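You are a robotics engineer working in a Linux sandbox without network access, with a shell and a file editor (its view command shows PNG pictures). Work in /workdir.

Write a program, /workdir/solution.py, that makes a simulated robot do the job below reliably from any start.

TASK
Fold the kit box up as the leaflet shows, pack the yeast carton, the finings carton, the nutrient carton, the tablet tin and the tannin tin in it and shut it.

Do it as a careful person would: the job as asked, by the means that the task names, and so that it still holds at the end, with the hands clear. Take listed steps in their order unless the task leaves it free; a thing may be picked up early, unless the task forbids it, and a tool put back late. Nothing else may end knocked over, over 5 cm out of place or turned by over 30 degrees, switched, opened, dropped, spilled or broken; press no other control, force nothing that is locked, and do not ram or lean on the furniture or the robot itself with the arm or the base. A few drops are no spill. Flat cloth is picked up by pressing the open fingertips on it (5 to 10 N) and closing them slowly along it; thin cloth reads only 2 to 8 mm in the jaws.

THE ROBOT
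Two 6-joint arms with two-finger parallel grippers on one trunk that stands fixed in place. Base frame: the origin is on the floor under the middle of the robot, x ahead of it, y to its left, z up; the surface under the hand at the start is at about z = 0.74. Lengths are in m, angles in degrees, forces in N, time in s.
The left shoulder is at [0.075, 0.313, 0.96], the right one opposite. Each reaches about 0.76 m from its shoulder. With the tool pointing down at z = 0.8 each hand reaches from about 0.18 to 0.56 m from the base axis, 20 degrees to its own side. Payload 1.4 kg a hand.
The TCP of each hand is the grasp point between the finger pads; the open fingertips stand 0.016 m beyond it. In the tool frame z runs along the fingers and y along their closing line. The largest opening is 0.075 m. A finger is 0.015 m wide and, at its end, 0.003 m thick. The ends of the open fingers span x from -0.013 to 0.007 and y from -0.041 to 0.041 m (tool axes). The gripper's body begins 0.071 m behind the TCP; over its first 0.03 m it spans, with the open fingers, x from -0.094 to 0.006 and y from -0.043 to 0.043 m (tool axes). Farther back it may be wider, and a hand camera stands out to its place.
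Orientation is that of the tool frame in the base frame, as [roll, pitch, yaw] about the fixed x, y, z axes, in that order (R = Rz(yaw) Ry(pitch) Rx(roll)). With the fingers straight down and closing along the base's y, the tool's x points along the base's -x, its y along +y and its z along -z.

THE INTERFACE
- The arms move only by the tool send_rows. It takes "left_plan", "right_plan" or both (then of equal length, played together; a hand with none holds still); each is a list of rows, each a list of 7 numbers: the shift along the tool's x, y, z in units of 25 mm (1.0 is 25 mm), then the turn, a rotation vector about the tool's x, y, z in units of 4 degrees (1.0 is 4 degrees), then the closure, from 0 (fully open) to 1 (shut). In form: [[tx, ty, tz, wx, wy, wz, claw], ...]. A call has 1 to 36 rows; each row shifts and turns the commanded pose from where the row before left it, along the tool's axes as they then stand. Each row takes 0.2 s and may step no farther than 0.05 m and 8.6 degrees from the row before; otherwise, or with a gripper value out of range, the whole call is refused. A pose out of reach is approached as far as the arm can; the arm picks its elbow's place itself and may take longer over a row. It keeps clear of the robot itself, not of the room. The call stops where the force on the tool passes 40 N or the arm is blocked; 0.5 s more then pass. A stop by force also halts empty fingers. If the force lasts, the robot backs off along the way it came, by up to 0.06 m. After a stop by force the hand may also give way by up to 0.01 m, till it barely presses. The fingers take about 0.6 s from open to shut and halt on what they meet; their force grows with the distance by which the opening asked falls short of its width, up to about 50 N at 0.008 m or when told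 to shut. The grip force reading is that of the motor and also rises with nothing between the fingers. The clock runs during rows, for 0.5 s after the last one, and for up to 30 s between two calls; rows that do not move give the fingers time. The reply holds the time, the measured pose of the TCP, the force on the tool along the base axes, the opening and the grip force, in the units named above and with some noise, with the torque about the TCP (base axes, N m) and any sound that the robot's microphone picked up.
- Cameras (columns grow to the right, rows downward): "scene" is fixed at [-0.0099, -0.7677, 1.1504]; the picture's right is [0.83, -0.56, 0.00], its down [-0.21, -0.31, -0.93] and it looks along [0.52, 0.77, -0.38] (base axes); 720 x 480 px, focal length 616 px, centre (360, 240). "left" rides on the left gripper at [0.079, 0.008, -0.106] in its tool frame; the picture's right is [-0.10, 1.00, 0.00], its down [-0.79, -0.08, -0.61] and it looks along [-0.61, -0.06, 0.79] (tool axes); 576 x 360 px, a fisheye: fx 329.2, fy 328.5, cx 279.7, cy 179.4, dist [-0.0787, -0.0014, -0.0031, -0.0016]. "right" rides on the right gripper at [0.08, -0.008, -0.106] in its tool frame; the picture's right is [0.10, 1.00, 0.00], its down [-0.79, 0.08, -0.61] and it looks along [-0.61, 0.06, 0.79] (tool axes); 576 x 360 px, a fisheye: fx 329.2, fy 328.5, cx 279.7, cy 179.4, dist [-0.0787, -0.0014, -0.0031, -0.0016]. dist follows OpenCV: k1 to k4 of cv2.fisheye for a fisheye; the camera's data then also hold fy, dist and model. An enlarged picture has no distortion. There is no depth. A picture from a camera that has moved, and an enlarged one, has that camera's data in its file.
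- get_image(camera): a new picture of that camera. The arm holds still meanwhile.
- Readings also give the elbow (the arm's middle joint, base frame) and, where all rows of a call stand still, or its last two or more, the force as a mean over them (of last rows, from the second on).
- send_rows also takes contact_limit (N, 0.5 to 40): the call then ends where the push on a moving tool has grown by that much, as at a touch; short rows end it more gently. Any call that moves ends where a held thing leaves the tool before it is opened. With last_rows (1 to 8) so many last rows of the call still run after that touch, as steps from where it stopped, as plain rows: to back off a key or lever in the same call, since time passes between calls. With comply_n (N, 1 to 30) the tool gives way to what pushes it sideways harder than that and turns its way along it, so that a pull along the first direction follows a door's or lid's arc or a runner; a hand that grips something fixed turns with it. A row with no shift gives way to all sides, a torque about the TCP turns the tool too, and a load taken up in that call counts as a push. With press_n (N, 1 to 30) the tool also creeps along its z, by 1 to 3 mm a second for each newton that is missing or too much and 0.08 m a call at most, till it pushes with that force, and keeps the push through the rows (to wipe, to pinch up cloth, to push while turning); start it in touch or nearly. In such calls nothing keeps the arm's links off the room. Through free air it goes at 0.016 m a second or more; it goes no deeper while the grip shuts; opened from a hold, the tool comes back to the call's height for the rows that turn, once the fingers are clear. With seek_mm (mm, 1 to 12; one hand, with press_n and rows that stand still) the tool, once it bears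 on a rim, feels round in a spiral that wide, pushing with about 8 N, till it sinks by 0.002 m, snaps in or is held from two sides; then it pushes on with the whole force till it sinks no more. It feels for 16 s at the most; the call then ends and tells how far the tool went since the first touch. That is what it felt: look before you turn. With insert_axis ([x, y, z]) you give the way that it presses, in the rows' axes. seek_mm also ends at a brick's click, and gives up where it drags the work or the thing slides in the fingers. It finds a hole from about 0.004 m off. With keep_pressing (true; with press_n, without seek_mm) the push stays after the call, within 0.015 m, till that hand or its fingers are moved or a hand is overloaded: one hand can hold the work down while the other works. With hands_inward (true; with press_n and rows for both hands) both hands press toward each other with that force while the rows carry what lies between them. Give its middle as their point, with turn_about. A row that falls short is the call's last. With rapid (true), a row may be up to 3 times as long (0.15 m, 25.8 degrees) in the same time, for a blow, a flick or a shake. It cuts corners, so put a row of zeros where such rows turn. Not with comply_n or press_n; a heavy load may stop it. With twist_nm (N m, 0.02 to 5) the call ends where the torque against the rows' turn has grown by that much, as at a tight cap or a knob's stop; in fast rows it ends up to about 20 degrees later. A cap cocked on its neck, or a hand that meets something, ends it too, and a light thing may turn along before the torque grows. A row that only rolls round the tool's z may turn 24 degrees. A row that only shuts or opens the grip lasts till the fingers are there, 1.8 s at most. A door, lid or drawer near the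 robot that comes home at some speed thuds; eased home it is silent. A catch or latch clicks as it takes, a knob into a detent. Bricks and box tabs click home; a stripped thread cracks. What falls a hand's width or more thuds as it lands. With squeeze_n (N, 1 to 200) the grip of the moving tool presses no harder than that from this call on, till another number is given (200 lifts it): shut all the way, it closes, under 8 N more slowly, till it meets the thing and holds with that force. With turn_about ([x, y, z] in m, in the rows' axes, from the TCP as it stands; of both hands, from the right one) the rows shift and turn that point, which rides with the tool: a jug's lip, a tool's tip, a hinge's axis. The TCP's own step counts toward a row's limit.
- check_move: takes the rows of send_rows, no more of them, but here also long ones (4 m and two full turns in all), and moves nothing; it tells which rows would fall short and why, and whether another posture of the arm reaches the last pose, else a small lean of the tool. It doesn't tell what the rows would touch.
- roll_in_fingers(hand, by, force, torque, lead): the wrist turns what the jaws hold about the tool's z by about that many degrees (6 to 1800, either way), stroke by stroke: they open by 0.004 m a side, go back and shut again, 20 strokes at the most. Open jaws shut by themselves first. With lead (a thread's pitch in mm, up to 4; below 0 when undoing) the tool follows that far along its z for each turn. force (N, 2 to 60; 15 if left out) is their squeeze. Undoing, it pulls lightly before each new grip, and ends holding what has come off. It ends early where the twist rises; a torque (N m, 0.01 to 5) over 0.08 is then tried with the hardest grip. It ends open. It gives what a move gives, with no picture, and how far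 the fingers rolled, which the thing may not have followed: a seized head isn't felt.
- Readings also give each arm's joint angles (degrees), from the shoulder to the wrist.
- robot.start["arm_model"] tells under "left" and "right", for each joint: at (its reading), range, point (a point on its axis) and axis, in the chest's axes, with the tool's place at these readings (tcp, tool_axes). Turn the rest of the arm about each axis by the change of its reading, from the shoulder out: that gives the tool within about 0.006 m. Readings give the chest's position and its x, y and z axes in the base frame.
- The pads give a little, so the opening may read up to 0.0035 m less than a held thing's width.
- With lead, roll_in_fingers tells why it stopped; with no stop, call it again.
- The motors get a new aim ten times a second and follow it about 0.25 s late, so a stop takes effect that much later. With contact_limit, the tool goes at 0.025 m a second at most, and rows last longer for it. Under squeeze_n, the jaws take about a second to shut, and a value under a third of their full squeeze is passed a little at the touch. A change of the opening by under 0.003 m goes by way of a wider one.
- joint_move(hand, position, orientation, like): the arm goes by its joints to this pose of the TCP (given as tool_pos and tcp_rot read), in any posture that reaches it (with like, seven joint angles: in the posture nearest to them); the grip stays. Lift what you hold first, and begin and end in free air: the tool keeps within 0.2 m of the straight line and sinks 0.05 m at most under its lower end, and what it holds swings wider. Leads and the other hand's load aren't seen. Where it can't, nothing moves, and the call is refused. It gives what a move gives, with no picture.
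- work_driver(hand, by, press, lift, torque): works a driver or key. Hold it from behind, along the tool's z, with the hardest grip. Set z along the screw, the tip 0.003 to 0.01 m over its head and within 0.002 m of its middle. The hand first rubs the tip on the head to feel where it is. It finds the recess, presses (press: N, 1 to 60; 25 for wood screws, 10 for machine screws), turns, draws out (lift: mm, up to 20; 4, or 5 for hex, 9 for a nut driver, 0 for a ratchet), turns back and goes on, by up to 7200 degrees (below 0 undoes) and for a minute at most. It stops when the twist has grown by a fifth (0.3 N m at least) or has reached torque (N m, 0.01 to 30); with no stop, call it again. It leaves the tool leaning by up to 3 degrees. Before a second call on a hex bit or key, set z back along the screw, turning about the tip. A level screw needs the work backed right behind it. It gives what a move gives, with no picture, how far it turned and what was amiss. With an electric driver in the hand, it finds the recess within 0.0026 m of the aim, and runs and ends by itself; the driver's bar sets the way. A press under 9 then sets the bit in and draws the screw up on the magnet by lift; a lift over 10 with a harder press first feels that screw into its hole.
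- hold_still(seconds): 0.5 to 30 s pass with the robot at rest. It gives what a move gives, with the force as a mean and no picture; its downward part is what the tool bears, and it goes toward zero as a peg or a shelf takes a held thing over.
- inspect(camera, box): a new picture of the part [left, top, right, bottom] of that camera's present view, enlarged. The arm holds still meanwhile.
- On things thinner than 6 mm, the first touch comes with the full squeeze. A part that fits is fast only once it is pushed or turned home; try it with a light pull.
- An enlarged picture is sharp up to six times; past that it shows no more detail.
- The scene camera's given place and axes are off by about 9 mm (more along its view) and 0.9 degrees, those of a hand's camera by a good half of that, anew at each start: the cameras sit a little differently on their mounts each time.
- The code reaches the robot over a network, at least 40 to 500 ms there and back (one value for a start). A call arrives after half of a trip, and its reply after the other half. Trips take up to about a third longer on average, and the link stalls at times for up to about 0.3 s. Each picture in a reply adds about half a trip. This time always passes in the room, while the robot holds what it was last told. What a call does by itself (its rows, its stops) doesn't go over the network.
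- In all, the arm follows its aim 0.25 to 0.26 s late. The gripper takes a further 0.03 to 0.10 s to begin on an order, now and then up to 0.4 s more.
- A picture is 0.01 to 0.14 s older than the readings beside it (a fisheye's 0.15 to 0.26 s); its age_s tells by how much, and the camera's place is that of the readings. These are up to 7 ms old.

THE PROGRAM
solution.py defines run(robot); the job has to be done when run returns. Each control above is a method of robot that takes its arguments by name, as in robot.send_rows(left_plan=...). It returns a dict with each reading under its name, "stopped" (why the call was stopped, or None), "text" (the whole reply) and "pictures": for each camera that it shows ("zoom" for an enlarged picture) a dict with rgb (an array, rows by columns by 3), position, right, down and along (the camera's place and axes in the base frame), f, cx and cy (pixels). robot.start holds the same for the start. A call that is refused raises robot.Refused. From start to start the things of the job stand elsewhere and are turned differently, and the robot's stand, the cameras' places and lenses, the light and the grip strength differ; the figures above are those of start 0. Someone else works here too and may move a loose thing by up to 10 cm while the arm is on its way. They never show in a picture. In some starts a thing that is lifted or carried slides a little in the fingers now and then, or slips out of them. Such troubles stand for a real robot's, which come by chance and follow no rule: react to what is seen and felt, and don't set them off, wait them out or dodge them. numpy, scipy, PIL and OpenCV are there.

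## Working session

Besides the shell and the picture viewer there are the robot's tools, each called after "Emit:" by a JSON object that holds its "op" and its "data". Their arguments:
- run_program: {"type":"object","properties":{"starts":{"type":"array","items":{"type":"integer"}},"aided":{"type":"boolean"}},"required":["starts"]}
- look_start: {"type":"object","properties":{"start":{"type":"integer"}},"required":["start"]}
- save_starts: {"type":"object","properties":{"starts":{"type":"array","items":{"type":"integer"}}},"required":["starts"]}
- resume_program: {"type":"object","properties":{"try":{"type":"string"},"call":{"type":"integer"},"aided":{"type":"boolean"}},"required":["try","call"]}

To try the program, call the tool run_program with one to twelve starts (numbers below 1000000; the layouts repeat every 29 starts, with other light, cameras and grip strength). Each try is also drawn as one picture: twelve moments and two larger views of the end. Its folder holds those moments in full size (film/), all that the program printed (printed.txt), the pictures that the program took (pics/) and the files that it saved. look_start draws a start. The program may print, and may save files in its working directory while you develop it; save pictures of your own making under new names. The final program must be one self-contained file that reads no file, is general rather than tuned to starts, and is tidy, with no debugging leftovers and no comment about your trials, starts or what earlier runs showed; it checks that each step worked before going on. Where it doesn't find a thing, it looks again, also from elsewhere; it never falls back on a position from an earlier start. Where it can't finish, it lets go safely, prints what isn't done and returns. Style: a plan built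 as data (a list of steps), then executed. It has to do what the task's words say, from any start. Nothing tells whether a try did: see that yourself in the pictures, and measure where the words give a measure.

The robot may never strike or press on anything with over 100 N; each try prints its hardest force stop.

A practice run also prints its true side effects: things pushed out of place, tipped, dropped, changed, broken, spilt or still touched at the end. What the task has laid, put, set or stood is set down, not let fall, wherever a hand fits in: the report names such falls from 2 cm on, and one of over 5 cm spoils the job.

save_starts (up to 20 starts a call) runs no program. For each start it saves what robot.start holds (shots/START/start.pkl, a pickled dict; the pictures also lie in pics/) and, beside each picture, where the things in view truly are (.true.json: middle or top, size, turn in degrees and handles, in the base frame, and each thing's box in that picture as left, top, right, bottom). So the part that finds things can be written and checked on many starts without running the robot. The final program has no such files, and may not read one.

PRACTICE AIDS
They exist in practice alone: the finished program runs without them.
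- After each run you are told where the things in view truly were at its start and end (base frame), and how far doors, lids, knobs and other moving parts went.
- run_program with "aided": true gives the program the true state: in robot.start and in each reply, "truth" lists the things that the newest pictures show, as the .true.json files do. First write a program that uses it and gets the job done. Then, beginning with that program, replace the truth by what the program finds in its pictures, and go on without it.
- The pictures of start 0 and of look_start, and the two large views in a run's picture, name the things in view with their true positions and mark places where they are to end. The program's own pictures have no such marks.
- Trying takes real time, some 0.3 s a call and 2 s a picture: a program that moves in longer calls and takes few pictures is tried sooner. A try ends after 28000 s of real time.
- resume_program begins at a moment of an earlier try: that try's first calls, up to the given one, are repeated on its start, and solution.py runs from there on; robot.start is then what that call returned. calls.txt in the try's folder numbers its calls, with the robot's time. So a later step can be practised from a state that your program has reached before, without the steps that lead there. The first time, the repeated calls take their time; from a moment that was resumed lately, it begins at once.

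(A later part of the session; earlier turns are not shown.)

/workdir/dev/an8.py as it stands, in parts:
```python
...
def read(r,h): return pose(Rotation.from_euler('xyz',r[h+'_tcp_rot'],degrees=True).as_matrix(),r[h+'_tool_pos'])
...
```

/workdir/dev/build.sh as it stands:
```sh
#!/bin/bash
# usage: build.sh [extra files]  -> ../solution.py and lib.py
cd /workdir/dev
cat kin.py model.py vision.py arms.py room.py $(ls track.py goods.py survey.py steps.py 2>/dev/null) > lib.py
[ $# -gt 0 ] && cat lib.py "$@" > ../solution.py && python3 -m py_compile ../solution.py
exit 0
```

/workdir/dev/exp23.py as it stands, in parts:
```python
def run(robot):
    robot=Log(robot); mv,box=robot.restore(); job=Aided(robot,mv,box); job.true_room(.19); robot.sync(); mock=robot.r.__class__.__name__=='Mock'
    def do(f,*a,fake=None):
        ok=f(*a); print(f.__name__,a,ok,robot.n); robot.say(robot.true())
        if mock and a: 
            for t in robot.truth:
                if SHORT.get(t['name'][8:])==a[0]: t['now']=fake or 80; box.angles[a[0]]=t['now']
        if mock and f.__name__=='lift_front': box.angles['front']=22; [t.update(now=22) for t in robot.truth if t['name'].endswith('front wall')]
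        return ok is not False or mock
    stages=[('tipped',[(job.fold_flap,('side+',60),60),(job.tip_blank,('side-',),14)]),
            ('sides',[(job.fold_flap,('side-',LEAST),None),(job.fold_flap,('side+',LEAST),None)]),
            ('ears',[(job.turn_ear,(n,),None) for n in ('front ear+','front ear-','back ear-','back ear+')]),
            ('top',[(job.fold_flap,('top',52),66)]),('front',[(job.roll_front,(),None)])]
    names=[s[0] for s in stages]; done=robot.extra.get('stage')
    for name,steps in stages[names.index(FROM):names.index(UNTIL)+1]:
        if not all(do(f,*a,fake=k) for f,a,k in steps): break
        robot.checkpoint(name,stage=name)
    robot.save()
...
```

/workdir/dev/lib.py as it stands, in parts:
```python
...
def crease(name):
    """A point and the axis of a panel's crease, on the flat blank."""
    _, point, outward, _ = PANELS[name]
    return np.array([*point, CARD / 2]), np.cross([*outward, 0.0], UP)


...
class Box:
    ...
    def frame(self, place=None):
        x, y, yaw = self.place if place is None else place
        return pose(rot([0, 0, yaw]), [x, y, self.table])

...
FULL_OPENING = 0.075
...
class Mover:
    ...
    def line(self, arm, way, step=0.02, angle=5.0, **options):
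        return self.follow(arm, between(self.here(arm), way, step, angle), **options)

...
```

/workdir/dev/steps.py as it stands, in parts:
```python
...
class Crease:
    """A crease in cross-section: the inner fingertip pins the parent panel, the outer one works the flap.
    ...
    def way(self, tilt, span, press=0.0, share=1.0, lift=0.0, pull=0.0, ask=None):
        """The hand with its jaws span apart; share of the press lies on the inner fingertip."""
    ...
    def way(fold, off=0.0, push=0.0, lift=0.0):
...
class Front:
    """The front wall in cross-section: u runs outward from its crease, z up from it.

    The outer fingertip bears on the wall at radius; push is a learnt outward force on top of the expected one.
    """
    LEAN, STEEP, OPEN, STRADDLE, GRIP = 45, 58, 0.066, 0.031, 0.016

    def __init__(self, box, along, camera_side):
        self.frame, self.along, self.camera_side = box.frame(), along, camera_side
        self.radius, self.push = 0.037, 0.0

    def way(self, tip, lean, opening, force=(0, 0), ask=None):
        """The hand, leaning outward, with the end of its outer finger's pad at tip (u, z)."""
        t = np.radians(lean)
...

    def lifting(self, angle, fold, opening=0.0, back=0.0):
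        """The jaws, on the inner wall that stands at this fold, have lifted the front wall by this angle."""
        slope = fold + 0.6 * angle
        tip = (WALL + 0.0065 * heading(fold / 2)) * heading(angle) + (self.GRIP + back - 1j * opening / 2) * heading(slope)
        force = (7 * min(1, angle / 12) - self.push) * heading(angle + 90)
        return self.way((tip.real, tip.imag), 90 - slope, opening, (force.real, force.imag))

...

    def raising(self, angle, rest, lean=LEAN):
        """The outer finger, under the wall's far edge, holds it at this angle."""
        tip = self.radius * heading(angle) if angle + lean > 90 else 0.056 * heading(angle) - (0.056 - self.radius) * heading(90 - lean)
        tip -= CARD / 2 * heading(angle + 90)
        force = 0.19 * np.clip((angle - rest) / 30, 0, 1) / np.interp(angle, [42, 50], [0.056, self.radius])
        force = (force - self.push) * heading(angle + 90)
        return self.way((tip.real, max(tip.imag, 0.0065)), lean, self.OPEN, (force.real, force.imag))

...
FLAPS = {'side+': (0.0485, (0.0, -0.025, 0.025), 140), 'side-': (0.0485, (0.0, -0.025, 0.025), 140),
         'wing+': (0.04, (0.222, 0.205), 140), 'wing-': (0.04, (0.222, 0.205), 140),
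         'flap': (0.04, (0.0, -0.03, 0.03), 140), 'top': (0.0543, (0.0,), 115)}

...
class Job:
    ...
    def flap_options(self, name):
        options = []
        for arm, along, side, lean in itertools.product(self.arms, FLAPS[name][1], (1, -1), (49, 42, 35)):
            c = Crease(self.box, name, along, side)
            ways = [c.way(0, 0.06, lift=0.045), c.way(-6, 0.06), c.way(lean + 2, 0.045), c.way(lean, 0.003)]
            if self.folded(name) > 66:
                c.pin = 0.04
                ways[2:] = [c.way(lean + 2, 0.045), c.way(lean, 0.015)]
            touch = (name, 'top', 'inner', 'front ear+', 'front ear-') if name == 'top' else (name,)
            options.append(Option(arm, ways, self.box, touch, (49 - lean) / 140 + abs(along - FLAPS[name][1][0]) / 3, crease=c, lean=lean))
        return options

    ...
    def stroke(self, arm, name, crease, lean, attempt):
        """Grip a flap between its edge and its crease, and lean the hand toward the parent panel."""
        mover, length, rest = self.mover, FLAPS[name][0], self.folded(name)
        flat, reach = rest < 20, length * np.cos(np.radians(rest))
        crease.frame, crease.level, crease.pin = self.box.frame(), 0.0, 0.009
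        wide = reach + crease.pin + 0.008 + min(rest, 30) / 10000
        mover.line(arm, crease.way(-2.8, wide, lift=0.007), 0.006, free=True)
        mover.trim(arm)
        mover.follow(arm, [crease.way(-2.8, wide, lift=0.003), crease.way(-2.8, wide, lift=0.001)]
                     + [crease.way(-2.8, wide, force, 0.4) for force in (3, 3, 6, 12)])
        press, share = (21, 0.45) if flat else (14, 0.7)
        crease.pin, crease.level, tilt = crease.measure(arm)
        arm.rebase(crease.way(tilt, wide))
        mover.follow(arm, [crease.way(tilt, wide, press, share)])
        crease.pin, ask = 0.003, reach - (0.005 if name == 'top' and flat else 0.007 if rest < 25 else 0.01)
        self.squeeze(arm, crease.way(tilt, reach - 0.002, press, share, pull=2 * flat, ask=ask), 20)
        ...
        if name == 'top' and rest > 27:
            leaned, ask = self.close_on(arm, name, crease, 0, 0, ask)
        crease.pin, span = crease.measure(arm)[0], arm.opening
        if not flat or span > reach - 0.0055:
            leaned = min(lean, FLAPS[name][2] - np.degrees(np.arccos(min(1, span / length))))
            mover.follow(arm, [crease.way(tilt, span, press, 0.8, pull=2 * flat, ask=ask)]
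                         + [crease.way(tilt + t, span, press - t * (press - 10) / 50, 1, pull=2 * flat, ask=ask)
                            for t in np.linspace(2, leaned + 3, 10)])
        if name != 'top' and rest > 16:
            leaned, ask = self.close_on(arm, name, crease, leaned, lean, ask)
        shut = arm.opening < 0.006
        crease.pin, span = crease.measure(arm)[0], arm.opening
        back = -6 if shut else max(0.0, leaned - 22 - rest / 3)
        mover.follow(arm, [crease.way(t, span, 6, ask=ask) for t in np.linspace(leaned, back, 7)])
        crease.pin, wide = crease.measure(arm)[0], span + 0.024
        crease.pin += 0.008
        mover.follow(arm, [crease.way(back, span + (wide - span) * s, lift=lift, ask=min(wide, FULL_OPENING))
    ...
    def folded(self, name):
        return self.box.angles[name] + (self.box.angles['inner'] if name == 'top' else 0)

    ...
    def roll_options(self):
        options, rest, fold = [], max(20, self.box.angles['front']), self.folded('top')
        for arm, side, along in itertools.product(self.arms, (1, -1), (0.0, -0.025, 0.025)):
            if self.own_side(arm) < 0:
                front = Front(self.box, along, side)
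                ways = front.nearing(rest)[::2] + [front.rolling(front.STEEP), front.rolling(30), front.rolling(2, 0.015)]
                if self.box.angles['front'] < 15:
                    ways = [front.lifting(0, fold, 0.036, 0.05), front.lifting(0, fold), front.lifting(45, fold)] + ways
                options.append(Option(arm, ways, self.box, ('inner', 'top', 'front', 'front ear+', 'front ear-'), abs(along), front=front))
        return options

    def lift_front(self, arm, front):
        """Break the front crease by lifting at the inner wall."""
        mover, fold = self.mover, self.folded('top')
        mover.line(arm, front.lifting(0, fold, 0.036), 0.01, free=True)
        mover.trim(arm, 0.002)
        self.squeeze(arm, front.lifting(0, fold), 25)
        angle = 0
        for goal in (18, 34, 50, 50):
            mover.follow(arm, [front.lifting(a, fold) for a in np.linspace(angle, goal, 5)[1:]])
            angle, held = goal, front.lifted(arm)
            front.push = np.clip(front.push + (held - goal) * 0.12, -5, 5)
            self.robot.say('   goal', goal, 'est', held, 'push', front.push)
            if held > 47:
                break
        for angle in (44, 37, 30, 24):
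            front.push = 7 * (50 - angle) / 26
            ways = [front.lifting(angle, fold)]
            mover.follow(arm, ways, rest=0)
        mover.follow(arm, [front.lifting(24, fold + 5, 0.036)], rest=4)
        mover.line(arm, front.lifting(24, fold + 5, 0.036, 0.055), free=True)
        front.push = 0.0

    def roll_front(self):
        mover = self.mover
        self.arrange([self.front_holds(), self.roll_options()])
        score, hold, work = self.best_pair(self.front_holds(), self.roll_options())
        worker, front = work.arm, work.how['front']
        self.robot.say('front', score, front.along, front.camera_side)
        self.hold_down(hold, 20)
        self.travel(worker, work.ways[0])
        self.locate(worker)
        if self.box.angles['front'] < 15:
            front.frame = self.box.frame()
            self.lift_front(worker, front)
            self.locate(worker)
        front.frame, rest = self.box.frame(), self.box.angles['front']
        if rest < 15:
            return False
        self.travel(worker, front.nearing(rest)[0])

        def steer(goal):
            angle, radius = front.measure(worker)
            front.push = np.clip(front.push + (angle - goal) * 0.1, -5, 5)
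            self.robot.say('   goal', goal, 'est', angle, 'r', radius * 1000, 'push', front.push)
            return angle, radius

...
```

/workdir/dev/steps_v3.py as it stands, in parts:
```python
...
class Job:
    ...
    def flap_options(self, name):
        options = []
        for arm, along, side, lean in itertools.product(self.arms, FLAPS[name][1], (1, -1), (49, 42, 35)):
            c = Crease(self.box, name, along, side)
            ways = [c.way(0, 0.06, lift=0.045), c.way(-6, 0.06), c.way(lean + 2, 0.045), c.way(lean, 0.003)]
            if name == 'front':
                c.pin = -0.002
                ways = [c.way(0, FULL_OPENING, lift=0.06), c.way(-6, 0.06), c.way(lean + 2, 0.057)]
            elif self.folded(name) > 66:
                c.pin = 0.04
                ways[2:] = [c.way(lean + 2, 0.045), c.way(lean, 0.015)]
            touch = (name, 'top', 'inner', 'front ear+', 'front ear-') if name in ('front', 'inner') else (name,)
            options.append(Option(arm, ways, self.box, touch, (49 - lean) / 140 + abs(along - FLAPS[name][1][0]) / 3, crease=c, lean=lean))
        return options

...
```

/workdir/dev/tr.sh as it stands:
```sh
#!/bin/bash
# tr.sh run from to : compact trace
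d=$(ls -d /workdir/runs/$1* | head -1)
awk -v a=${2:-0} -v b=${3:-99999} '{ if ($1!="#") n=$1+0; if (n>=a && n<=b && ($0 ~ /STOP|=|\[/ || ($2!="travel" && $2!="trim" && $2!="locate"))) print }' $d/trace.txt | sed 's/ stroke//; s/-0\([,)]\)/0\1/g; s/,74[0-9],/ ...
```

```bash
cd /workdir/dev; python3 - <<'E'
s=open('steps.py').read()
s=s.replace("'top': (0.0543, (0.0,), 115)}","'top': (0.0543, (0.0,), 140), 'front': (0.0525, (0.0,), 60)}")
s=s.replace("""            if self.folded(name) > 66:
                c.pin = 0.04
""","""            if name == 'front':
                c.pin = -0.002
                ways = [c.way(0, FULL_OPENING, lift=0.06), c.way(-6, 0.06), c.way(lean + 2, 0.053)]
            elif self.folded(name) > 66 and name != 'top':
                c.pin = 0.04
""")
s=s.replace("if name == 'top' else (name,)","if name in ('top', 'front') else (name,)")
s=s.replace("""        mover.line(arm, crease.way(-2.8, wide, lift=0.007), 0.006, free=True)
""","""        if name == 'front':
            crease.pin, wide = -0.002, FULL_OPENING
            mover.line(arm, crease.way(-2.8, wide, lift=0.03), free=True)
            crease.pin, wide = 0.008, 0.07
        mover.line(arm, crease.way(-2.8, wide, lift=0.007), 0.006, free=True)
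""")
s=s.replace("if name != 'top' and rest > 16:","if name not in ('top', 'front') and rest > 16:")
s=s.replace("            if self.folded(name) > 66:\n                self.overfold","            if self.folded(name) > 66 and name != 'top':\n                self.overfold")
a=s.index("    def lifting(self"); b=s.index("    def raising(self"); s=s[:a]+s[b:]
a=s.index("    def lift_front(self"); b=s.index("    def roll_front(self"); s=s[:a]+s[b:]
s=s.replace("LEAN, STEEP, OPEN, STRADDLE, GRIP = 45, 58, 0.066, 0.031, 0.016","LEAN, STEEP, OPEN, STRADDLE = 45, 58, 0.066, 0.031")
s=s.replace("""                if self.box.angles['front'] < 15:
                    ways = [front.lifting(0, fold, 0.036, 0.05), front.lifting(0, fold), front.lifting(45, fold)] + ways
""","")
s=s.replace("options, rest, fold = [], max(20, self.box.angles['front']), self.folded('top')","options, rest = [], self.box.angles['front']")
a=s.index("        if self.box.angles['front'] < 15:\n            front.frame"); b=s.index("        def steer(goal)")
s=s[:a]+"        front.frame, rest = self.box.frame(), self.box.angles['front']\n\n"+s[b:]
open('steps.py','w').write(s)
E
sed -i "s/('top',\[(job.fold_flap,('top',52),66)\])/('top',[(job.fold_flap,('top',72),80),(job.fold_flap,('front',15),22)])/" exp23.py
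./ck.sh runs/054_start12 top; ./build.sh dbg.py state.py exp23.py; python3 mock.py runs/054_start12 370 2>&1 | tail -5
```

```text
resume at call 370
fold_flap ('front', 15) False 703
CHECKPOINT top call 703
roll_front () None 752
CHECKPOINT front call 752
mock calls 338
```

Emit:
{"op": "resume_program", "data": {"try": "054_start12", "call": 370, "aided": true}}

```text
start 12: the program ran to its end; ended at 1228 s after 190 calls; force stops 0; side effects: none; picture: runs/055_start12/film.png
truly, at the start (base frame, m): kit box middle [0.392, -0.08, 0.741], turned 173.0 degrees; yeast carton middle [0.502, 0.306, 0.754], turned -12.0 degrees; kit box inside top [0.392, -0.082, 0.743], turned 173.0 degrees; finings carton middle [0.528, 0.227, 0.755], turned -12.0 degrees; nutrient carton middle [0.472, 0.165, 0.755], turned -12.0 degrees; tablet tin middle [0.594, 0.287, 0.755], turned -12.0 degrees; tannin tin middle [0.564, 0.146, 0.755], turned -12.0 degrees; kit box right side middle [0.267, -0.064, 0.741], turned to 0.0 degrees (shut 90.0, open 0.0); kit box right front ear middle [0.281, 0.042, 0.741], turned to -0.0 degrees (shut 90.0, open 0.0); kit box right back ear middle [0.254, -0.169, 0.741], turned to 0.0 degrees (shut 90.0, open 0.0); kit box front wall middle [0.406, 0.025, 0.741], turned to -0.0 degrees (shut 90.0, open 0.0); kit box wall top middle [0.409, 0.053, 0.741], turned to -0.0 degrees (shut 90.0, open 0.0); kit box inner wall middle [0.413, 0.08, 0.741], turned to -0.0 degrees (shut 90.0, open 0.0); kit box back wall middle [0.379, -0.186, 0.741], turned to -0.0 degrees (shut 90.0, open 0.0); kit box right lid wing middle [0.251, -0.274, 0.741], turned to 0.0 degrees (shut 90.0, open 0.0); kit box left side middle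 [0.518, -0.096, 0.741], turned to 0.0 degrees (shut 90.0, open 0.0)
truly, at the end (base frame, m): kit box middle [0.434, -0.298, 0.742], turned 178.0 degrees; yeast carton middle [0.502, 0.306, 0.754], turned -12.0 degrees; kit box inside top [0.434, -0.3, 0.743], turned 178.0 degrees; finings carton middle [0.528, 0.227, 0.755], turned -12.0 degrees; nutrient carton middle [0.472, 0.165, 0.755], turned -12.0 degrees; tablet tin middle [0.594, 0.287, 0.755], turned -12.0 degrees; tannin tin middle [0.564, 0.146, 0.755], turned -12.0 degrees; kit box inner wall middle [0.439, -0.16, 0.776], turned to 9.3 degrees (shut 90.0, open 0.0); kit box wall top middle [0.439, -0.167, 0.749], turned to 61.7 degrees (shut 90.0, open 0.0); kit box front wall middle [0.438, -0.192, 0.744], turned to 5.3 degrees (shut 90.0, open 0.0); kit box left front ear middle [0.516, -0.211, 0.77], turned to 66.9 degrees (shut 90.0, open 0.0); kit box right front ear middle [0.357, -0.211, 0.772], turned to 76.9 degrees (shut 90.0, open 0.0); kit box left side middle [0.54, -0.302, 0.766], turned to 79.8 degrees (shut 90.0, open 0.0); kit box right side middle [0.327, -0.295, 0.765], turned to 76.3 degrees (shut 90.0, open 0.0); kit box left back ear middle [0.511, -0.387, 0.77], turned to 73.5 degrees (shut 90.0, open 0.0); kit box right back ear middle [0.349, -0.384, 0.771], turned to 68.4 degrees (shut 90.0, open 0.0)
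truly, parts that move: kit box right side turns from 90 (shut) to 0 (open) degrees: 0 at the start, 0 to 77.8 on the way, 76.3 at the end; kit box right front ear turns from 90 (shut) to 0 (open) degrees: -0 at the start, -0 to 79.7 on the way, 76.9 at the end; kit box right back ear turns from 90 (shut) to 0 (open) degrees: 0 at the start, 0 to 68.7 on the way, 68.4 at the end; kit box front wall turns from 90 (shut) to 0 (open) degrees: -0 at the start, -0.2 to 28.4 on the way, 5.3 at the end; kit box wall top turns from 90 (shut) to 0 (open) degrees: -0 at the start, -0 to 106.1 on the way, 61.7 at the end; kit box inner wall turns from 90 (shut) to 0 (open) degrees: -0 at the start, -0 to 22.3 on the way, 9.3 at the end; kit box back wall turns from 90 (shut) to 0 (open) degrees: -0 at the start, -0.1 to 0.4 on the way, -0 at the end; kit box right lid wing turns from 90 (shut) to 0 (open) degrees: 0 at the start, 0 to 0.1 on the way, 0.1 at the end
fold_flap ('top', 72) False 560
```

```bash
cd /workdir/dev; ./tr.sh 055 0 9999 150 | grep -v "leave_wal\|take_wall"
```

```text
# top right 49 [0.11] [   0.  -130.5    0. ] [1. 0. 0.]
371 travel R(0,-152,51) m(0,1,1) z(0,0) F(3,2,0) o59.4 g0 box=419,-239,-173,0 side+=78 fe+=76 be+=69 top=52 inner=9 side-=80 be-=74 fe-=63
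374 R(0,-147,13) m(-1,0,4) z(0,3) F(1,0,1) o45.5 g0
377 R(-3,-148,2) m(-3,-1,0) z(-1,3) F(-2,0,16) o45.2 g0
378 R(-3,-148,2) m(-3,0,0) z(-1,3) F(-1,1,19) o45.2 g0
379 squeeze R(-2,-135,1) m(-2,4,-1) z(-1,5) F(-1,-2,15) o19.5 g0 box=419,-236,-173,0 top=60 inner=11
380 squeeze R(-2,-130,2) m(-2,0,-1) z(-1,0) F(-3,-1,11) o8.7 g6 top=79
381 squeeze R(-3,-132,3) m(-3,-5,0) z(-1,-2) F(-3,-2,11) o2.7 g31 box=419,-238,-173,0 top=86 inner=7
382 R(-3,-129,13) m(-3,1,7) z(0,-47) F(9,-1,18) o4.2 g34 fe+=78 front=10 top=103 inner=21 fe-=77
383 R(-4,-132,5) m(-3,-1,2) z(0,6) F(1,1,8) o2.7 g28 top=75 inner=10 fe-=65 front=0
384 R(4,-138,42) m(2,2,-9) z(1,1) F(-3,-1,-1) o28.9 g0 box=421,-241,-173,0 top=58
386 R(-2,-147,10) m(-2,-2,1) z(0,3) F(2,0,1) o40.6 g0
389 R(-1,-146,2) m(-1,-1,0) z(-1,3) F(-1,-1,15) o40.3 g0
390 R(-1,-146,2) m(-1,0,0) z(-1,3) F(0,1,17) o40.3 g0
391 squeeze R(0,-134,1) m(0,5,-1) z(-1,5) F(-1,-2,14) o14.5 g1 top=64
392 squeeze R(0,-131,2) m(-1,-3,-1) z(0,-1) F(-2,-2,10) o3.1 g9 top=83
393 R(-1,-129,11) m(-1,0,5) z(0,-47) F(6,-1,17) o4.7 g18 front=7 top=104 inner=22 fe-=77
394 R(-3,-132,5) m(-1,-1,2) z(0,6) F(3,1,7) o2.8 g8 top=74 inner=11 fe-=66 front=0
395 R(1,-138,42) m(3,1,-9) z(1,1) F(-2,0,-1) o28.9 g0 top=59 inner=9
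397 R(-3,-145,11) m(-4,0,2) z(-1,2) F(0,-1,1) o39.9 g0
399 R(2,-144,2) m(2,0,0) z(0,3) F(-2,0,18) o39.8 g0
400 R(2,-144,2) m(2,0,0) z(0,3) F(0,0,18) o39.8 g0
401 squeeze R(3,-131,2) m(3,7,-1) z(0,6) F(-1,-2,14) o11.5 g1 top=68 inner=11
402 squeeze R(3,-131,3) m(2,-5,0) z(0,-1) F(-1,-2,10) o2.2 g31 top=88 inner=4
403 R(3,-129,11) m(1,1,5) z(1,-47) F(6,0,17) o3.7 g32 front=7 top=106 inner=21 fe-=78
404 R(3,-132,5) m(1,-1,3) z(0,5) F(1,1,8) o2.6 g29 box=423,-241,-172,0 top=76 inner=10 fe-=69 front=0
405 R(5,-137,43) m(3,2,-8) z(1,1) F(-2,-1,-1) o27.3 g0 box=423,-243,-172,0 top=61
# top right 49 [0.11] [   0.  -130.5    0. ] [1. 0. 0.]
410 R(-1,-145,11) m(-1,-2,2) z(0,3) F(1,0,2) o37.7 g0
413 R(-1,-145,2) m(-1,-1,0) z(0,3) F(-1,-2,15) o37.7 g0
414 R(-1,-145,2) m(-1,0,0) z(0,3) F(-1,-2,18) o37.7 g0
415 squeeze R(0,-132,2) m(-1,7,-1) z(0,4) F(-2,-2,15) o10.9 g1 top=70 inner=11
416 squeeze R(0,-131,2) m(-1,-4,-1) z(0,-1) F(-1,-2,10) o2.6 g26 top=87 inner=5
417 R(-1,-125,26) m(-5,6,20) z(-1,-49) F(8,1,22) o2.7 g26 box=429,-243,-171,0 front=28 top=100 inner=12 side-=83 fe-=93
418 R(-1,-131,4) m(-5,-5,1) z(-1,5) F(2,1,6) o2.5 g26 box=429,-243,-171,1 front=1 top=78 inner=8 side-=80 fe-=71
419 R(4,-139,44) m(3,2,-7) z(1,1) F(-2,-1,0) o26.4 g0 box=430,-249,-170,0 front=6 top=61
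421 R(-1,-143,8) m(-1,1,-1) z(0,3) F(2,1,1) o40.0 g0
423 R(-1,-146,2) m(-1,-2,0) z(-1,3) F(0,-2,15) o39.5 g0 front=0
424 R(-1,-146,2) m(-1,-1,0) z(-1,3) F(1,1,18) o39.5 g0
425 squeeze R(0,-134,2) m(0,4,-1) z(-1,5) F(-1,-2,15) o13.0 g0 top=66 inner=10
426 squeeze R(0,-132,2) m(0,-3,-1) z(-1,-1) F(-1,-2,10) o2.5 g30 top=87 inner=5
427 R(1,-126,25) m(-5,6,19) z(0,-48) F(7,2,22) o2.5 g31 box=436,-248,-170,0 front=27 top=99 inner=12 side-=82 fe-=93
428 R(1,-132,4) m(-5,-5,2) z(-1,5) F(2,1,6) o2.5 g30 box=436,-248,-170,1 front=1 top=78 inner=8 side-=80 fe-=71
429 R(5,-139,41) m(3,3,-10) z(1,1) F(-3,-1,0) o26.4 g0 box=435,-254,-169,0 front=6 top=61
431 R(0,-145,9) m(0,-1,0) z(0,3) F(1,1,1) o39.4 g0
432 R(-2,-145,1) m(-2,-1,0) z(0,3) F(-1,-1,14) o39.4 g0 front=0
433 R(-2,-145,2) m(-2,-1,0) z(-1,3) F(-1,-1,17) o39.4 g0
434 squeeze R(-1,-132,2) m(-1,7,0) z(0,5) F(-1,-2,15) o9.2 g0 top=69 inner=11
435 squeeze R(-1,-132,2) m(-1,-3,0) z(0,-1) F(-2,-2,9) o2.8 g30 top=88 inner=4
436 R(-2,-126,25) m(-7,5,19) z(-1,-48) F(8,1,21) o2.5 g30 box=442,-254,-168,0 front=27 top=102 inner=11 side-=82 fe-=94
437 R(0,-132,4) m(-6,-4,2) z(-1,5) F(2,1,7) o2.5 g30 front=1 top=78 inner=8 side-=80 fe-=71
438 R(3,-142,44) m(-1,1,-6) z(0,1) F(-2,-1,0) o26.6 g0 box=443,-261,-168,0 front=6 top=61
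# arrange [0.11] [0.11] [0. 0. 0.] -10.00
446 squeeze R(105,1,23) m(-2,1,0) z(-13,0) F(2,0,1) o2.4 g25
447 slide R(105,1,24) m(3,0,-2) z(-12,0) F(2,1,0) o2.4 g25 box=439,-258,-177,1
448 trim R(105,2,26) m(0,0,-1) z(-12,0) F(1,0,0) o2.4 g25 box=441,-259,-178,1
# top right 49 [0.11] [   0.  -130.5    0. ] [1. 0. 0.]
456 R(-2,-146,8) m(-2,-2,0) z(0,3) F(0,0,1) o39.8 g0
459 R(0,-146,1) m(0,-2,-1) z(-1,3) F(-2,-3,16) o39.2 g0 front=0
460 R(0,-146,1) m(0,0,0) z(-1,3) F(0,0,18) o39.3 g0
461 squeeze R(1,-133,1) m(1,5,-1) z(-1,5) F(-1,-2,14) o11.1 g1 top=67 inner=10
462 squeeze R(1,-132,2) m(1,-3,0) z(-1,-1) F(-1,-2,10) o2.5 g30 top=86 inner=6
463 R(0,-126,25) m(-4,3,20) z(-1,-48) F(7,3,22) o2.5 g31 box=447,-258,-177,0 front=28 top=99 inner=13 side-=82 fe-=94
464 R(-1,-131,3) m(-5,-4,2) z(-1,5) F(2,0,7) o2.5 g31 front=1 top=78 inner=8 side-=80 fe-=71
465 R(8,-141,42) m(3,0,-8) z(1,1) F(-2,-1,-1) o26.7 g0 box=448,-264,-177,0 front=6 top=61
467 R(-1,-143,9) m(-2,1,1) z(0,3) F(3,2,0) o39.6 g0
470 R(-2,-146,1) m(1,-2,0) z(0,3) F(0,-1,14) o39.6 g0 front=0
471 R(-2,-147,1) m(1,-1,0) z(0,3) F(1,0,17) o39.6 g0
472 squeeze R(-1,-132,1) m(1,6,0) z(0,4) F(-1,-1,13) o10.6 g1 top=69 inner=11
473 squeeze R(-1,-132,2) m(1,-4,0) z(0,-1) F(-3,-2,8) o2.4 g32 top=87 inner=5
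474 R(0,-126,26) m(-6,3,20) z(0,-48) F(8,2,21) o2.8 g33 box=454,-261,-177,0 front=28 top=99 inner=12 side-=82 fe-=94
475 R(0,-131,3) m(-6,-4,1) z(-1,5) F(2,0,7) o2.5 g32 box=454,-261,-177,1 front=1 top=79 inner=8 side-=80 fe-=71
476 R(2,-144,45) m(0,-3,-6) z(0,1) F(-3,-1,0) o26.3 g0 box=452,-266,-176,0 front=6 top=61
478 R(-1,-144,9) m(-1,1,0) z(0,3) F(1,0,1) o39.5 g0
480 R(0,-145,1) m(0,-1,-1) z(0,3) F(1,1,14) o39.6 g1 front=0
481 R(0,-145,1) m(0,0,0) z(0,3) F(2,2,18) o39.6 g1
482 squeeze R(1,-131,1) m(1,7,0) z(0,5) F(-1,-1,14) o9.7 g3 top=71 inner=11
483 squeeze R(0,-131,2) m(0,-4,0) z(0,-1) F(-3,-2,9) o2.4 g30 top=88 inner=5
484 R(-1,-125,25) m(-6,4,20) z(-1,-48) F(7,1,21) o2.4 g30 box=459,-265,-175,0 front=28 top=100 inner=11 side-=82 fe-=94
485 R(-1,-132,3) m(-5,-5,2) z(-1,5) F(2,0,7) o2.4 g30 box=458,-265,-175,1 front=1 top=77 inner=8 side-=80 fe-=71
486 R(6,-141,43) m(4,-1,-7) z(1,1) F(-2,-2,-1) o26.7 g0 box=456,-269,-175,0 front=6 top=61
# top right 49 [0.11] [   0.  -130.5    0. ] [1. 0. 0.]
491 R(-1,-147,11) m(-1,-3,2) z(0,3) F(0,0,1) o39.2 g0
494 R(2,-147,1) m(2,-3,-1) z(0,3) F(-1,-3,17) o39.3 g0 front=0
495 R(2,-147,1) m(2,-1,0) z(0,3) F(2,-1,19) o39.4 g0
496 squeeze R(2,-132,1) m(2,7,0) z(0,5) F(-2,-2,14) o9.0 g1 top=68 inner=11
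497 squeeze R(2,-131,2) m(2,-3,0) z(0,-1) F(-1,-1,9) o2.4 g30 top=87 inner=4
498 R(2,-126,24) m(-6,3,18) z(0,-48) F(7,0,21) o2.4 g31 box=464,-268,-175,0 front=26 top=101 inner=12 side-=84 fe-=93
499 R(4,-131,3) m(-5,-4,2) z(-1,5) F(1,1,6) o2.4 g30 front=0 top=78 inner=8 side-=80 fe-=71
500 R(10,-142,42) m(5,0,-8) z(1,1) F(-2,-1,-1) o26.4 g0 box=464,-274,-174,0 front=6 top=61
# arrange [0.11] [0.11] [-20.   0.   0.] -10.00
506 squeeze R(105,1,22) m(1,1,-1) z(-12,0) F(0,0,1) o2.6 g25 box=462,-274,-174,0
507 slide R(106,2,27) m(4,1,1) z(-12,0) F(-1,0,-1) o2.6 g25 box=440,-271,177,1 side+=76
508 trim R(105,2,27) m(5,1,0) z(-12,0) F(1,1,1) o2.6 g25 box=438,-272,176,1
# top right 49 [0.11] [   0.  -130.5    0. ] [1. 0. 0.]
516 R(0,-147,7) m(0,-3,-2) z(0,3) F(2,0,1) o39.5 g0
519 R(3,-147,1) m(2,-2,-1) z(0,3) F(0,-3,14) o39.2 g0 front=0
520 R(3,-147,1) m(3,0,0) z(0,3) F(2,-1,17) o39.4 g0
521 squeeze R(3,-132,2) m(3,7,0) z(0,6) F(-1,-2,13) o9.3 g1 top=69 inner=11
522 squeeze R(3,-131,2) m(3,-4,0) z(0,-1) F(-1,-2,9) o2.5 g31 top=88 inner=4
523 R(2,-129,12) m(2,1,6) z(1,-48) F(2,0,16) o3.9 g33 fe+=79 front=9 top=106 inner=20 fe-=79
524 R(2,-132,4) m(2,-1,3) z(0,6) F(2,2,8) o2.4 g25 fe+=77 front=1 top=75 inner=10 fe-=69
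525 R(0,-144,47) m(1,0,-4) z(0,0) F(-3,-2,-2) o27.6 g0 box=437,-279,176,0 front=5 top=61
527 R(1,-143,9) m(0,0,0) z(0,3) F(0,1,1) o37.6 g0
528 R(0,-144,1) m(0,0,-1) z(0,3) F(-2,-1,14) o37.6 g0 front=0
529 R(0,-144,1) m(0,0,0) z(0,3) F(3,1,18) o37.6 g0
530 squeeze R(2,-130,1) m(1,6,0) z(0,5) F(-1,-2,13) o11.1 g1 box=438,-277,176,0 top=69
531 squeeze R(1,-131,2) m(0,-6,0) z(0,-1) F(-1,-2,7) o2.5 g30 top=89 inner=3
532 R(1,-129,12) m(0,1,7) z(0,-48) F(2,0,16) o4.0 g32 fe+=79 front=10 top=106 inner=19 fe-=79
533 R(1,-132,5) m(0,-1,3) z(0,5) F(2,2,7) o2.4 g29 fe+=77 front=0 top=76 inner=9 fe-=68
534 R(-3,-145,49) m(0,-1,-1) z(0,0) F(-3,-2,0) o27.6 g0 box=436,-284,177,0 front=5 top=62
# top right 49 [0.11] [   0.  -130.5    0. ] [1. 0. 0.]
539 R(0,-147,10) m(0,-4,1) z(0,3) F(0,-1,0) o37.7 g0
542 R(-1,-142,1) m(-1,1,-1) z(0,3) F(0,-2,14) o37.5 g0 front=0
543 R(-1,-142,1) m(-1,0,0) z(0,3) F(1,-2,17) o38.1 g0
544 squeeze R(0,-129,1) m(0,9,0) z(-1,5) F(-1,-1,13) o11.1 g3 top=73 inner=11
545 squeeze R(0,-132,2) m(-1,-5,0) z(-1,-2) F(-2,-2,8) o2.2 g29 box=436,-286,177,0 top=86 inner=6
546 R(-1,-129,14) m(-1,2,9) z(0,-48) F(5,-1,18) o3.8 g32 fe+=80 front=12 top=104 inner=19 side-=78 fe-=78
547 R(-1,-132,4) m(-1,-1,3) z(0,5) F(1,1,8) o2.8 g28 fe+=77 front=1 top=77 inner=9 side-=80 fe-=68
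548 R(-1,-143,46) m(-2,0,-4) z(0,0) F(-3,-2,-1) o27.3 g0 box=436,-293,177,0 front=5 top=62
550 R(1,-141,6) m(1,2,-3) z(0,3) F(1,1,1) o37.5 g0
553 R(-1,-144,1) m(-1,0,-1) z(0,3) F(-1,-1,15) o37.5 g0 front=0
554 R(-1,-144,1) m(-1,0,0) z(0,3) F(0,0,18) o37.5 g0
555 squeeze R(0,-131,1) m(0,7,0) z(0,4) F(-1,-1,13) o11.6 g2 top=70 inner=11
556 squeeze R(-1,-131,3) m(-1,-4,1) z(0,-1) F(-1,-2,8) o2.5 g30 top=87 inner=4
557 R(-1,-128,14) m(-2,1,9) z(0,-48) F(7,-1,18) o3.9 g31 fe+=80 front=12 top=105 inner=18 side-=78 fe-=78
558 R(-1,-132,4) m(-1,-1,3) z(0,5) F(1,1,7) o2.6 g28 fe+=77 front=0 top=76 inner=10 side-=80 fe-=67
559 R(-4,-142,46) m(0,-1,-4) z(0,1) F(-3,-1,-1) o27.8 g0 box=434,-298,178,0 front=5 top=62
# {box: (434, -298, 742, 178.0, 0), side+: 76.3, front ear+: 76.9, back ear+: 68.4, front: 5.3, top: 61.7, inner: 9.3, side-: 79.8, wing-: 1.3, back e
```

```bash
cd /workdir/dev; cat room.py | sed -n 1,100p; ls ../runs/055_start12/ck_* | head -3
```

```text
# ---------------------------------------------------------------- room to move
def make_hand():
    """Points on the hand (tool frame), and the way each goes as the jaws open."""
    finger = []
    for z, back, thick in ((0.016, -0.007, 0.003), (0.0, -0.018, 0.008), (-0.015, -0.028, 0.012), (-0.03, -0.04, 0.016),
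                           (-0.045, -0.06, 0.02), (-0.052, -0.094, 0.02), (-0.065, -0.094, 0.023)):
        finger += [(x, y, z) for x in np.linspace(back, 0.007, 2 + int(-back / 0.03)) for y in (0.0, thick)]
    finger = np.array(finger)
    body = list(itertools.product(np.linspace(-0.094, 0.006, 5), (-0.043, 0, 0.043), (-0.071, -0.101)))
    body += itertools.product((0.025, 0.05, 0.075, 0.098), (-0.02, 0.02), (-0.09, -0.125))
    body += [(-0.044 + 0.034 * np.cos(a), 0.034 * np.sin(a), z) for a in np.arange(6) * np.pi / 3 for z in (-0.13, -0.165)]
    return (np.vstack([finger, finger * [1, -1, 1], body]),
            np.outer([0.5] * len(finger) + [-0.5] * len(finger) + [0.0] * len(body), [0, 1, 0]))


HAND, HAND_OPENS = make_hand()
LINKS = np.array([[1 - s, s, 0, 0] for s in (0.5, 0.75)] + [[0, 1 - s, s, 0] for s in np.linspace(0, 1, 6)]
                 + [[0, 0, 0.5, 0.5], [0, 0, 0, 1]])
CELL = 0.005
GRID = np.stack(np.meshgrid(np.arange(0.0, 0.9, CELL), np.arange(-0.8, 0.7, CELL), indexing='ij'), -1)
GIRTH = np.r_[np.zeros(len(HAND)), np.full(len(LINKS), 0.038)]


def hand_points(tool, opening):
    return apply(tool, HAND + HAND_OPENS * opening)


def footprint(box):
    """Points round the parts of the box that lie low, in the base frame."""
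    points = []
    for name, frame in panel_frames(box.angles).items():
        outline = np.c_[PANELS[name][3], np.zeros(len(PANELS[name][3]))]
        for a, b in zip(outline, np.roll(outline, 1, 0)):
            points += list(apply(frame, np.linspace(a, b, 1 + int(np.linalg.norm(b - a) / 0.03), endpoint=False)))
    return apply(box.frame(), [point for point in points if point[2] < 0.06])


class Slab:
    """A block that the arms keep clear of."""

    def __init__(self, frame, low, high):
        self.frame, self.low, self.high = frame, np.array(low, float), np.array(high, float)

    def distance(self, points):
        local = apply(inv(self.frame), points)
        outside = np.maximum(self.low - local, local - self.high)
        return np.linalg.norm(np.maximum(outside, 0), axis=-1) + np.minimum(outside.max(-1), 0)


def panel_slabs(box, skip=(), low=False):
    """The panels that stand up from the table; with low, the flat ones too."""
    slabs = []
    for name, frame in panel_frames(box.angles).items():
        outline = np.array(PANELS[name][3])
        if name not in skip and (low or apply(frame, np.c_[outline, np.zeros(len(outline))])[:, 2].max() > 0.008):
            slabs.append(Slab(box.frame() @ frame, [*outline.min(0), -0.002], [*outline.max(0), CARD + 0.002]))
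    return slabs


class Room:
    """What is in the arms' way."""

    def __init__(self):
        self.board = Slab(np.eye(4), [-0.3, -0.455, 0.825], [0.155, 0.455, 0.882])      # the robot's shoulder board
        self.things = {}
        self.free = np.zeros(GRID.shape[:2])      # distance from each point of the table to the nearest thing or edge

    def margin(self, points):
        cells = np.round((points[..., :2] - GRID[0, 0]) / CELL).astype(int)
        return self.free[np.clip(cells[..., 0], 0, len(GRID) - 1), np.clip(cells[..., 1], 0, GRID.shape[1] - 1)]

    @staticmethod
    def postures(arm, ways, motions=np.eye(4)[None]):
        """For each motion of each way: how far the joints keep from their ends (radians), and points on the arm."""
        tools = (motions[:, None] @ np.array([way.tool for way in ways])).reshape(-1, 4, 4)
        q, spare, joints = arm.chain.inverse(tools)
        q = q - arm.errors[:6]
        free = np.minimum(np.minimum(q - arm.chain.low, arm.chain.high - q).min(1) - 0.03, 8 * (spare - 0.008))
        local = np.tile(HAND + HAND_OPENS * np.array([way.opening for way in ways])[:, None, None], (len(motions), 1, 1))
        return free, np.concatenate([local @ tools[:, :3, :3].transpose(0, 2, 1) + tools[:, None, :3, 3], LINKS @ joints], 1)

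    @staticmethod
    def apart(points, others):
        """Ease of two arms beside each other."""
        tree = [cKDTree(others[:, part].reshape(-1, 3)) for part in (GIRTH == 0, GIRTH > 0)]
        least = min((tree[0].query(points)[0] - GIRTH).min(), (tree[1].query(points)[0] - GIRTH - GIRTH.max()).min())
        return 10 * (least - 0.025)

    def ease(self, arm, ways, motions=np.eye(4)[None]):
        """Above 0 where the arm can follow the ways, so moved, with room to spare; 0.1 is about 6 degrees or 1 cm."""
        free, points = self.postures(arm, ways, motions)
        points = points[free > -0.3]
        hands = points[:, GIRTH == 0]
        foot = np.linalg.norm(hands[..., :2] - arm.chain.points[0, :2], axis=-1) - 0.075
        rooms = [np.where(hands[..., 2] > self.board.high[2], foot, 1.0), self.board.distance(hands) - 0.012]
        rooms += [slab.distance(points) - GIRTH - 0.012 for slab in self.things.values()]
        free[free > -0.3] = np.minimum(free[free > -0.3], 10 * np.hstack(rooms).min(1))
        return free.reshape(len(motions), -1).min(1)
../runs/055_start12/ck_373.pkl
../runs/055_start12/ck_385.pkl
../runs/055_start12/ck_396.pkl
```

```bash
cd /workdir/dev; python3 - <<'E'
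s=open('steps.py').read()
s=s.replace("'top': (0.0543, (0.0,), 140), 'front': (0.0525, (0.0,), 60)}","'top': (0.0543, (0.018, -0.018), 140), 'front': (0.0525, (0.018, -0.018), 60)}")
s=s.replace("""            c = Crease(self.box, name, along, side)
""","""            if name in ('top', 'front') and along * side < 0:
                continue
            c = Crease(self.box, name, along, side)
""")
s=s.replace("abs(along - FLAPS[name][1][0]) / 3","(abs(along - np.mean(FLAPS[name][1]))) / 3")
open('steps.py','w').write(s)
E
sed -i "s/('top',72),80/('top',66),80/" exp23.py
./ck.sh runs/055_start12 385; ./build.sh dbg.py state.py exp23.py; python3 mock.py runs/055_start12 385 2>&1 | tail -5
```

```text
resume at call 385
fold_flap ('front', 15) False 543
CHECKPOINT top call 543
roll_front () None 592
CHECKPOINT front call 592
mock calls 182
```

Emit:
{"op": "resume_program", "data": {"try": "055_start12", "call": 385, "aided": true}}

```text
start 12: the program ran to its end; ended at 987 s after 65 calls; force stops 0; side effects: none; picture: runs/056_start12/film.png
truly, at the start (base frame, m): kit box middle [0.392, -0.08, 0.741], turned 173.0 degrees; yeast carton middle [0.502, 0.306, 0.754], turned -12.0 degrees; kit box inside top [0.392, -0.082, 0.743], turned 173.0 degrees; finings carton middle [0.528, 0.227, 0.755], turned -12.0 degrees; nutrient carton middle [0.472, 0.165, 0.755], turned -12.0 degrees; tablet tin middle [0.594, 0.287, 0.755], turned -12.0 degrees; tannin tin middle [0.564, 0.146, 0.755], turned -12.0 degrees; kit box right side middle [0.267, -0.064, 0.741], turned to 0.0 degrees (shut 90.0, open 0.0); kit box right front ear middle [0.281, 0.042, 0.741], turned to -0.0 degrees (shut 90.0, open 0.0); kit box right back ear middle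 [0.254, -0.169, 0.741], turned to 0.0 degrees (shut 90.0, open 0.0); kit box front wall middle [0.406, 0.025, 0.741], turned to -0.0 degrees (shut 90.0, open 0.0); kit box wall top middle [0.409, 0.053, 0.741], turned to -0.0 degrees (shut 90.0, open 0.0); kit box inner wall middle [0.413, 0.08, 0.741], turned to -0.0 degrees (shut 90.0, open 0.0); kit box back wall middle [0.379, -0.186, 0.741], turned to -0.0 degrees (shut 90.0, open 0.0); kit box right lid wing middle [0.251, -0.274, 0.741], turned to 0.0 degrees (shut 90.0, open 0.0); kit box left side middle [0.518, -0.096, 0.741], turned to 0.0 degrees (shut 90.0, open 0.0)
truly, at the end (base frame, m): kit box middle [0.379, -0.158, 0.741], turned -172.0 degrees; yeast carton middle [0.502, 0.306, 0.754], turned -12.0 degrees; kit box inside top [0.379, -0.16, 0.743], turned -172.0 degrees; finings carton middle [0.528, 0.227, 0.755], turned -12.0 degrees; nutrient carton middle [0.472, 0.165, 0.755], turned -12.0 degrees; tablet tin middle [0.594, 0.287, 0.755], turned -12.0 degrees; tannin tin middle [0.564, 0.146, 0.755], turned -12.0 degrees; kit box inner wall middle [0.367, -0.07, 0.795], turned to 47.5 degrees (shut 90.0, open 0.0); kit box wall top middle [0.364, -0.047, 0.782], turned to 58.3 degrees (shut 90.0, open 0.0); kit box right back ear middle [0.312, -0.256, 0.77], turned to 68.6 degrees (shut 90.0, open 0.0); kit box front wall middle [0.366, -0.061, 0.76], turned to 49.9 degrees (shut 90.0, open 0.0); kit box back wall middle [0.394, -0.263, 0.742], turned to 0.0 degrees (shut 90.0, open 0.0); kit box right side middle [0.275, -0.173, 0.766], turned to 81.2 degrees (shut 90.0, open 0.0); kit box right front ear middle [0.292, -0.086, 0.77], turned to 79.9 degrees (shut 90.0, open 0.0); kit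 box left front ear middle [0.444, -0.064, 0.771], turned to 79.0 degrees (shut 90.0, open 0.0); kit box left back ear middle [0.47, -0.232, 0.77], turned to 73.8 degrees (shut 90.0, open 0.0)
truly, parts that move: kit box right side turns from 90 (shut) to 0 (open) degrees: 0 at the start, 0 to 91.7 on the way, 81.2 at the end; kit box right front ear turns from 90 (shut) to 0 (open) degrees: -0 at the start, -0 to 106.3 on the way, 79.9 at the end; kit box right back ear turns from 90 (shut) to 0 (open) degrees: 0 at the start, 0 to 68.7 on the way, 68.6 at the end; kit box front wall turns from 90 (shut) to 0 (open) degrees: -0 at the start, -0.1 to 90.2 on the way, 49.9 at the end; kit box wall top turns from 90 (shut) to 0 (open) degrees: -0 at the start, -0 to 102.8 on the way, 58.3 at the end; kit box inner wall turns from 90 (shut) to 0 (open) degrees: -0 at the start, -0 to 84.9 on the way, 47.5 at the end; kit box back wall turns from 90 (shut) to 0 (open) degrees: -0 at the start, -0.1 to 0.2 on the way, 0 at the end; kit box right lid wing turns from 90 (shut) to 0 (open) degrees: 0 at the start, 0 to 0.1 on the way, 0.1 at the end
fold_flap ('top', 66) True 385
fold_flap ('front', 15) True 401
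CHECKPOINT top call 401
roll_front () None 450
CHECKPOINT front call 450
```

```bash
cd /workdir/dev; ./tr.sh 056 0 9999 150 | grep -v "leave_wal\|take_wall" | tail -70
```

```text
# {box: (421, -241, 742, -173.0, 0), side+: 77.7, front ear+: 76.9, back ear+: 68.6, front: 1.1, top: 58.0, inner: 9.3, side-: 79.7, wing-: 1.3, back 
# front right 49 [0.14] [ 18.  -81.5   0. ] [1. 0. 0.]
386 travel R(-3,-140,80) m(-1,1,-5) z(1,0) F(0,0,-2) o28.6 g0 box=420,-242,-172,0 side+=78 fe+=77 be+=69 top=58 inner=9 side-=80 be-=74 fe-=65
390 R(18,-125,32) m(0,-1,1) z(0,3) F(0,-1,0) o74.8 g0
391 R(20,-113,8) m(-1,1,0) z(0,3) F(0,-1,1) o69.7 g0 box=421,-245,-173,0
394 R(17,-115,2) m(-2,0,1) z(0,3) F(0,1,14) o69.7 g0
395 R(17,-115,2) m(-2,0,0) z(0,2) F(0,1,23) o69.7 g0
396 squeeze R(18,-107,2) m(-2,0,-1) z(-1,3) F(-1,-3,17) o51.6 g8 box=420,-243,-173,0 front=2 top=77
397 R(19,-98,22) m(-2,0,-4) z(1,-48) F(1,-4,10) o46.8 g7 fe+=79 front=52 top=86 side-=76 fe-=81
398 R(17,-109,19) m(-2,-2,3) z(-1,-30) F(-1,0,1) o45.2 g1 box=421,-246,-172,0 fe+=77 front=24 top=76 inner=13 fe-=71 STOP row 8 (right hand): the held
399 L(16,-749,182) m(7,4,2) z(0,1) F(-1,0,0) o0.1 g34 R(17,-110,18) m(-1,-4,2) z(-1,-29) F(-2,-1,4) o45.2 g0
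400 R(17,-123,51) m(-1,-4,-1) z(0,-2) F(2,1,0) o70.9 g0 box=421,-248,-172,0 front=20 top=58 inner=9
# {box: (421, -248, 742, -172.0, 0), side+: 77.5, front ear+: 76.9, back ear+: 68.6, front: 20.5, top: 58.1, inner: 9.3, side-: 75.7, wing-: 1.3, back
# arrange [-0.22] [0.14] [-40.  90.   0.] 0.00
408 squeeze R(105,-1,22) m(1,0,-2) z(-13,0) F(0,1,1) o2.5 g18 box=419,-249,-172,0
409 slide R(104,0,28) m(2,0,1) z(-13,0) F(1,2,0) o2.3 g18 box=378,-159,-172,1 side+=76
410 trim R(105,-1,27) m(-1,-1,1) z(-13,0) F(0,2,0) o2.3 g18 box=381,-157,-172,1
# front 0.14 0.00 1
417 hold_down R(5,24,3) m(5,-1,-1) z(-16,-25) F(0,1,20) o0.0 g0
420 roll_fron L(5,-130,47) m(5,-4,-4) z(1,44) F(1,-1,1) o66.2 g0
421 roll_fron L(-1,-112,33) m(-1,0,2) z(0,45) F(1,-2,1) o66.2 g0
422 roll_fron L(0,-83,50) m(0,1,-1) z(0,46) F(0,-4,-3) o66.4 g2 front=46 fe-=72
#    goal 48 est 47.64 r 34.72 push -0.04
423 roll_fron L(1,-81,55) m(1,-1,-3) z(0,50) F(0,-2,-4) o66.5 g3 front=52 fe-=75
#    goal 62 est 56.66 r 35.20 push -0.57
424 roll_fron L(1,-75,63) m(1,-1,0) z(0,55) F(1,-4,-1) o66.4 g2 fe+=82 front=66 fe-=80
#    goal 74 est 71.97 r 36.52 push -0.77
425 roll_fron L(0,-71,66) m(0,-2,1) z(0,58) F(0,-7,1) o66.5 g1 fe+=86 front=77 top=55 fe-=89
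#    goal 85 est 81.47 r 37.40 push -1.13
426 move L(1,-73,61) m(1,2,5) z(0,59) F(1,-3,1) o43.5 g1 fe+=94 front=83 top=51 fe-=96
#    goal 85 est 88.31 r 40.95 push -0.80
427 move L(0,-69,54) m(0,5,1) z(0,49) F(0,-3,-1) o40.6 g2 fe+=103 front=90 fe-=105
#    goal 85 est 92.72 r 36.92 push -0.02
428 move L(0,-69,54) m(0,5,1) z(0,49) F(0,-3,-1) o40.6 g2
#    goal 85 est 92.79 r 36.94 push 0.76
429 move L(-2,-69,53) m(-2,4,3) z(0,39) F(2,-4,3) o37.7 g2 side+=79 front=88 top=60 inner=11
#    goal 85 est 91.02 r 39.36 push 1.36
430 move L(-2,-69,53) m(-2,4,3) z(0,39) F(2,-4,4) o37.7 g2
#    goal 85 est 90.84 r 39.26 push 1.94
431 move L(-3,-68,47) m(-3,4,1) z(0,29) F(2,-2,6) o35.1 g4 side+=84 fe+=106 top=72 inner=14 fe-=110
#    goal 85 est 90.50 r 37.25 push 2.49
432 move L(-3,-68,47) m(-3,4,1) z(0,29) F(1,-2,8) o35.0 g3
#    goal 85 est 90.40 r 37.42 push 3.03
433 move L(-3,-71,42) m(-3,1,-1) z(-1,18) F(1,-1,8) o32.0 g3 side+=91 fe+=100 front=85 top=90 inner=16 fe-=103
#    goal 85 est 86.75 r 35.61 push 3.21
434 move L(-4,-70,45) m(-4,2,5) z(0,7) F(1,-1,12) o32.1 g1
#    goal 85 est 87.25 r 41.33 push 3.43
435 move L(-5,-68,45) m(-4,2,22) z(0,7) F(2,-3,18) o31.5 g0 inner=19 fe-=102
#    goal 85 est 90.16 r 41.34 push 3.95
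436 move L(-5,-68,45) m(-5,2,22) z(0,7) F(0,-1,21) o31.6 g1 top=88 inner=21
#    goal 85 est 89.72 r 41.34 push 4.42
437 move L(-4,-70,42) m(-4,1,19) z(0,6) F(1,-2,26) o31.6 g1 inner=24 fe-=100
#    goal 85 est 87.94 r 38.99 push 4.71
438 move L(-3,-71,39) m(-3,0,17) z(0,6) F(0,-2,27) o31.6 g1 fe+=99 top=86 inner=27
#    goal 85 est 86.01 r 36.40 push 4.82
439 roll_fron get_image
440 squeeze L(-4,-72,17) m(-4,2,-21) z(-1,2) F(2,0,4) o21.7 g2 fe+=90 front=89 top=97 inner=62 fe-=90
441 squeeze L(-4,-74,16) m(-4,4,-21) z(-1,3) F(-2,7,4) o17.7 g31 top=86 inner=78
442 squeeze L(-3,-72,18) m(-3,7,-20) z(0,2) F(2,-5,4) o17.1 g45 side+=89 top=84 inner=81
443 roll_fron get_image
444 squeeze L(-4,-71,19) m(-4,9,-19) z(0,1) F(2,-3,23) o17.0 g24 inner=83
445 roll_fron L(-3,-72,17) m(-3,8,-1) z(0,1) F(-3,2,7) o16.9 g22 top=82 inner=85
446 roll_fron L(-3,-70,16) m(-3,9,-2) z(-1,2) F(-1,2,2) o25.9 g0 top=83 inner=75
447 roll_fron get_image
448 roll_fron L(-2,-78,90) m(-2,2,-2) z(-1,0) F(0,0,-2) o25.8 g0 side+=81 fe+=80 front=50 top=58 inner=48 fe-=79
449 let_up R(18,39,64) m(5,0,-7) z(-15,-26) F(0,0,-2) o0.0 g0 box=379,-158,-172,0
# {box: (379, -158, 741, -172.0, 0), side+: 81.2, front ear+: 79.9, back ear+: 68.6, front: 49.9, top: 58.3, inner: 47.5, side-: 75.7, wing-: 1.3, bac
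```

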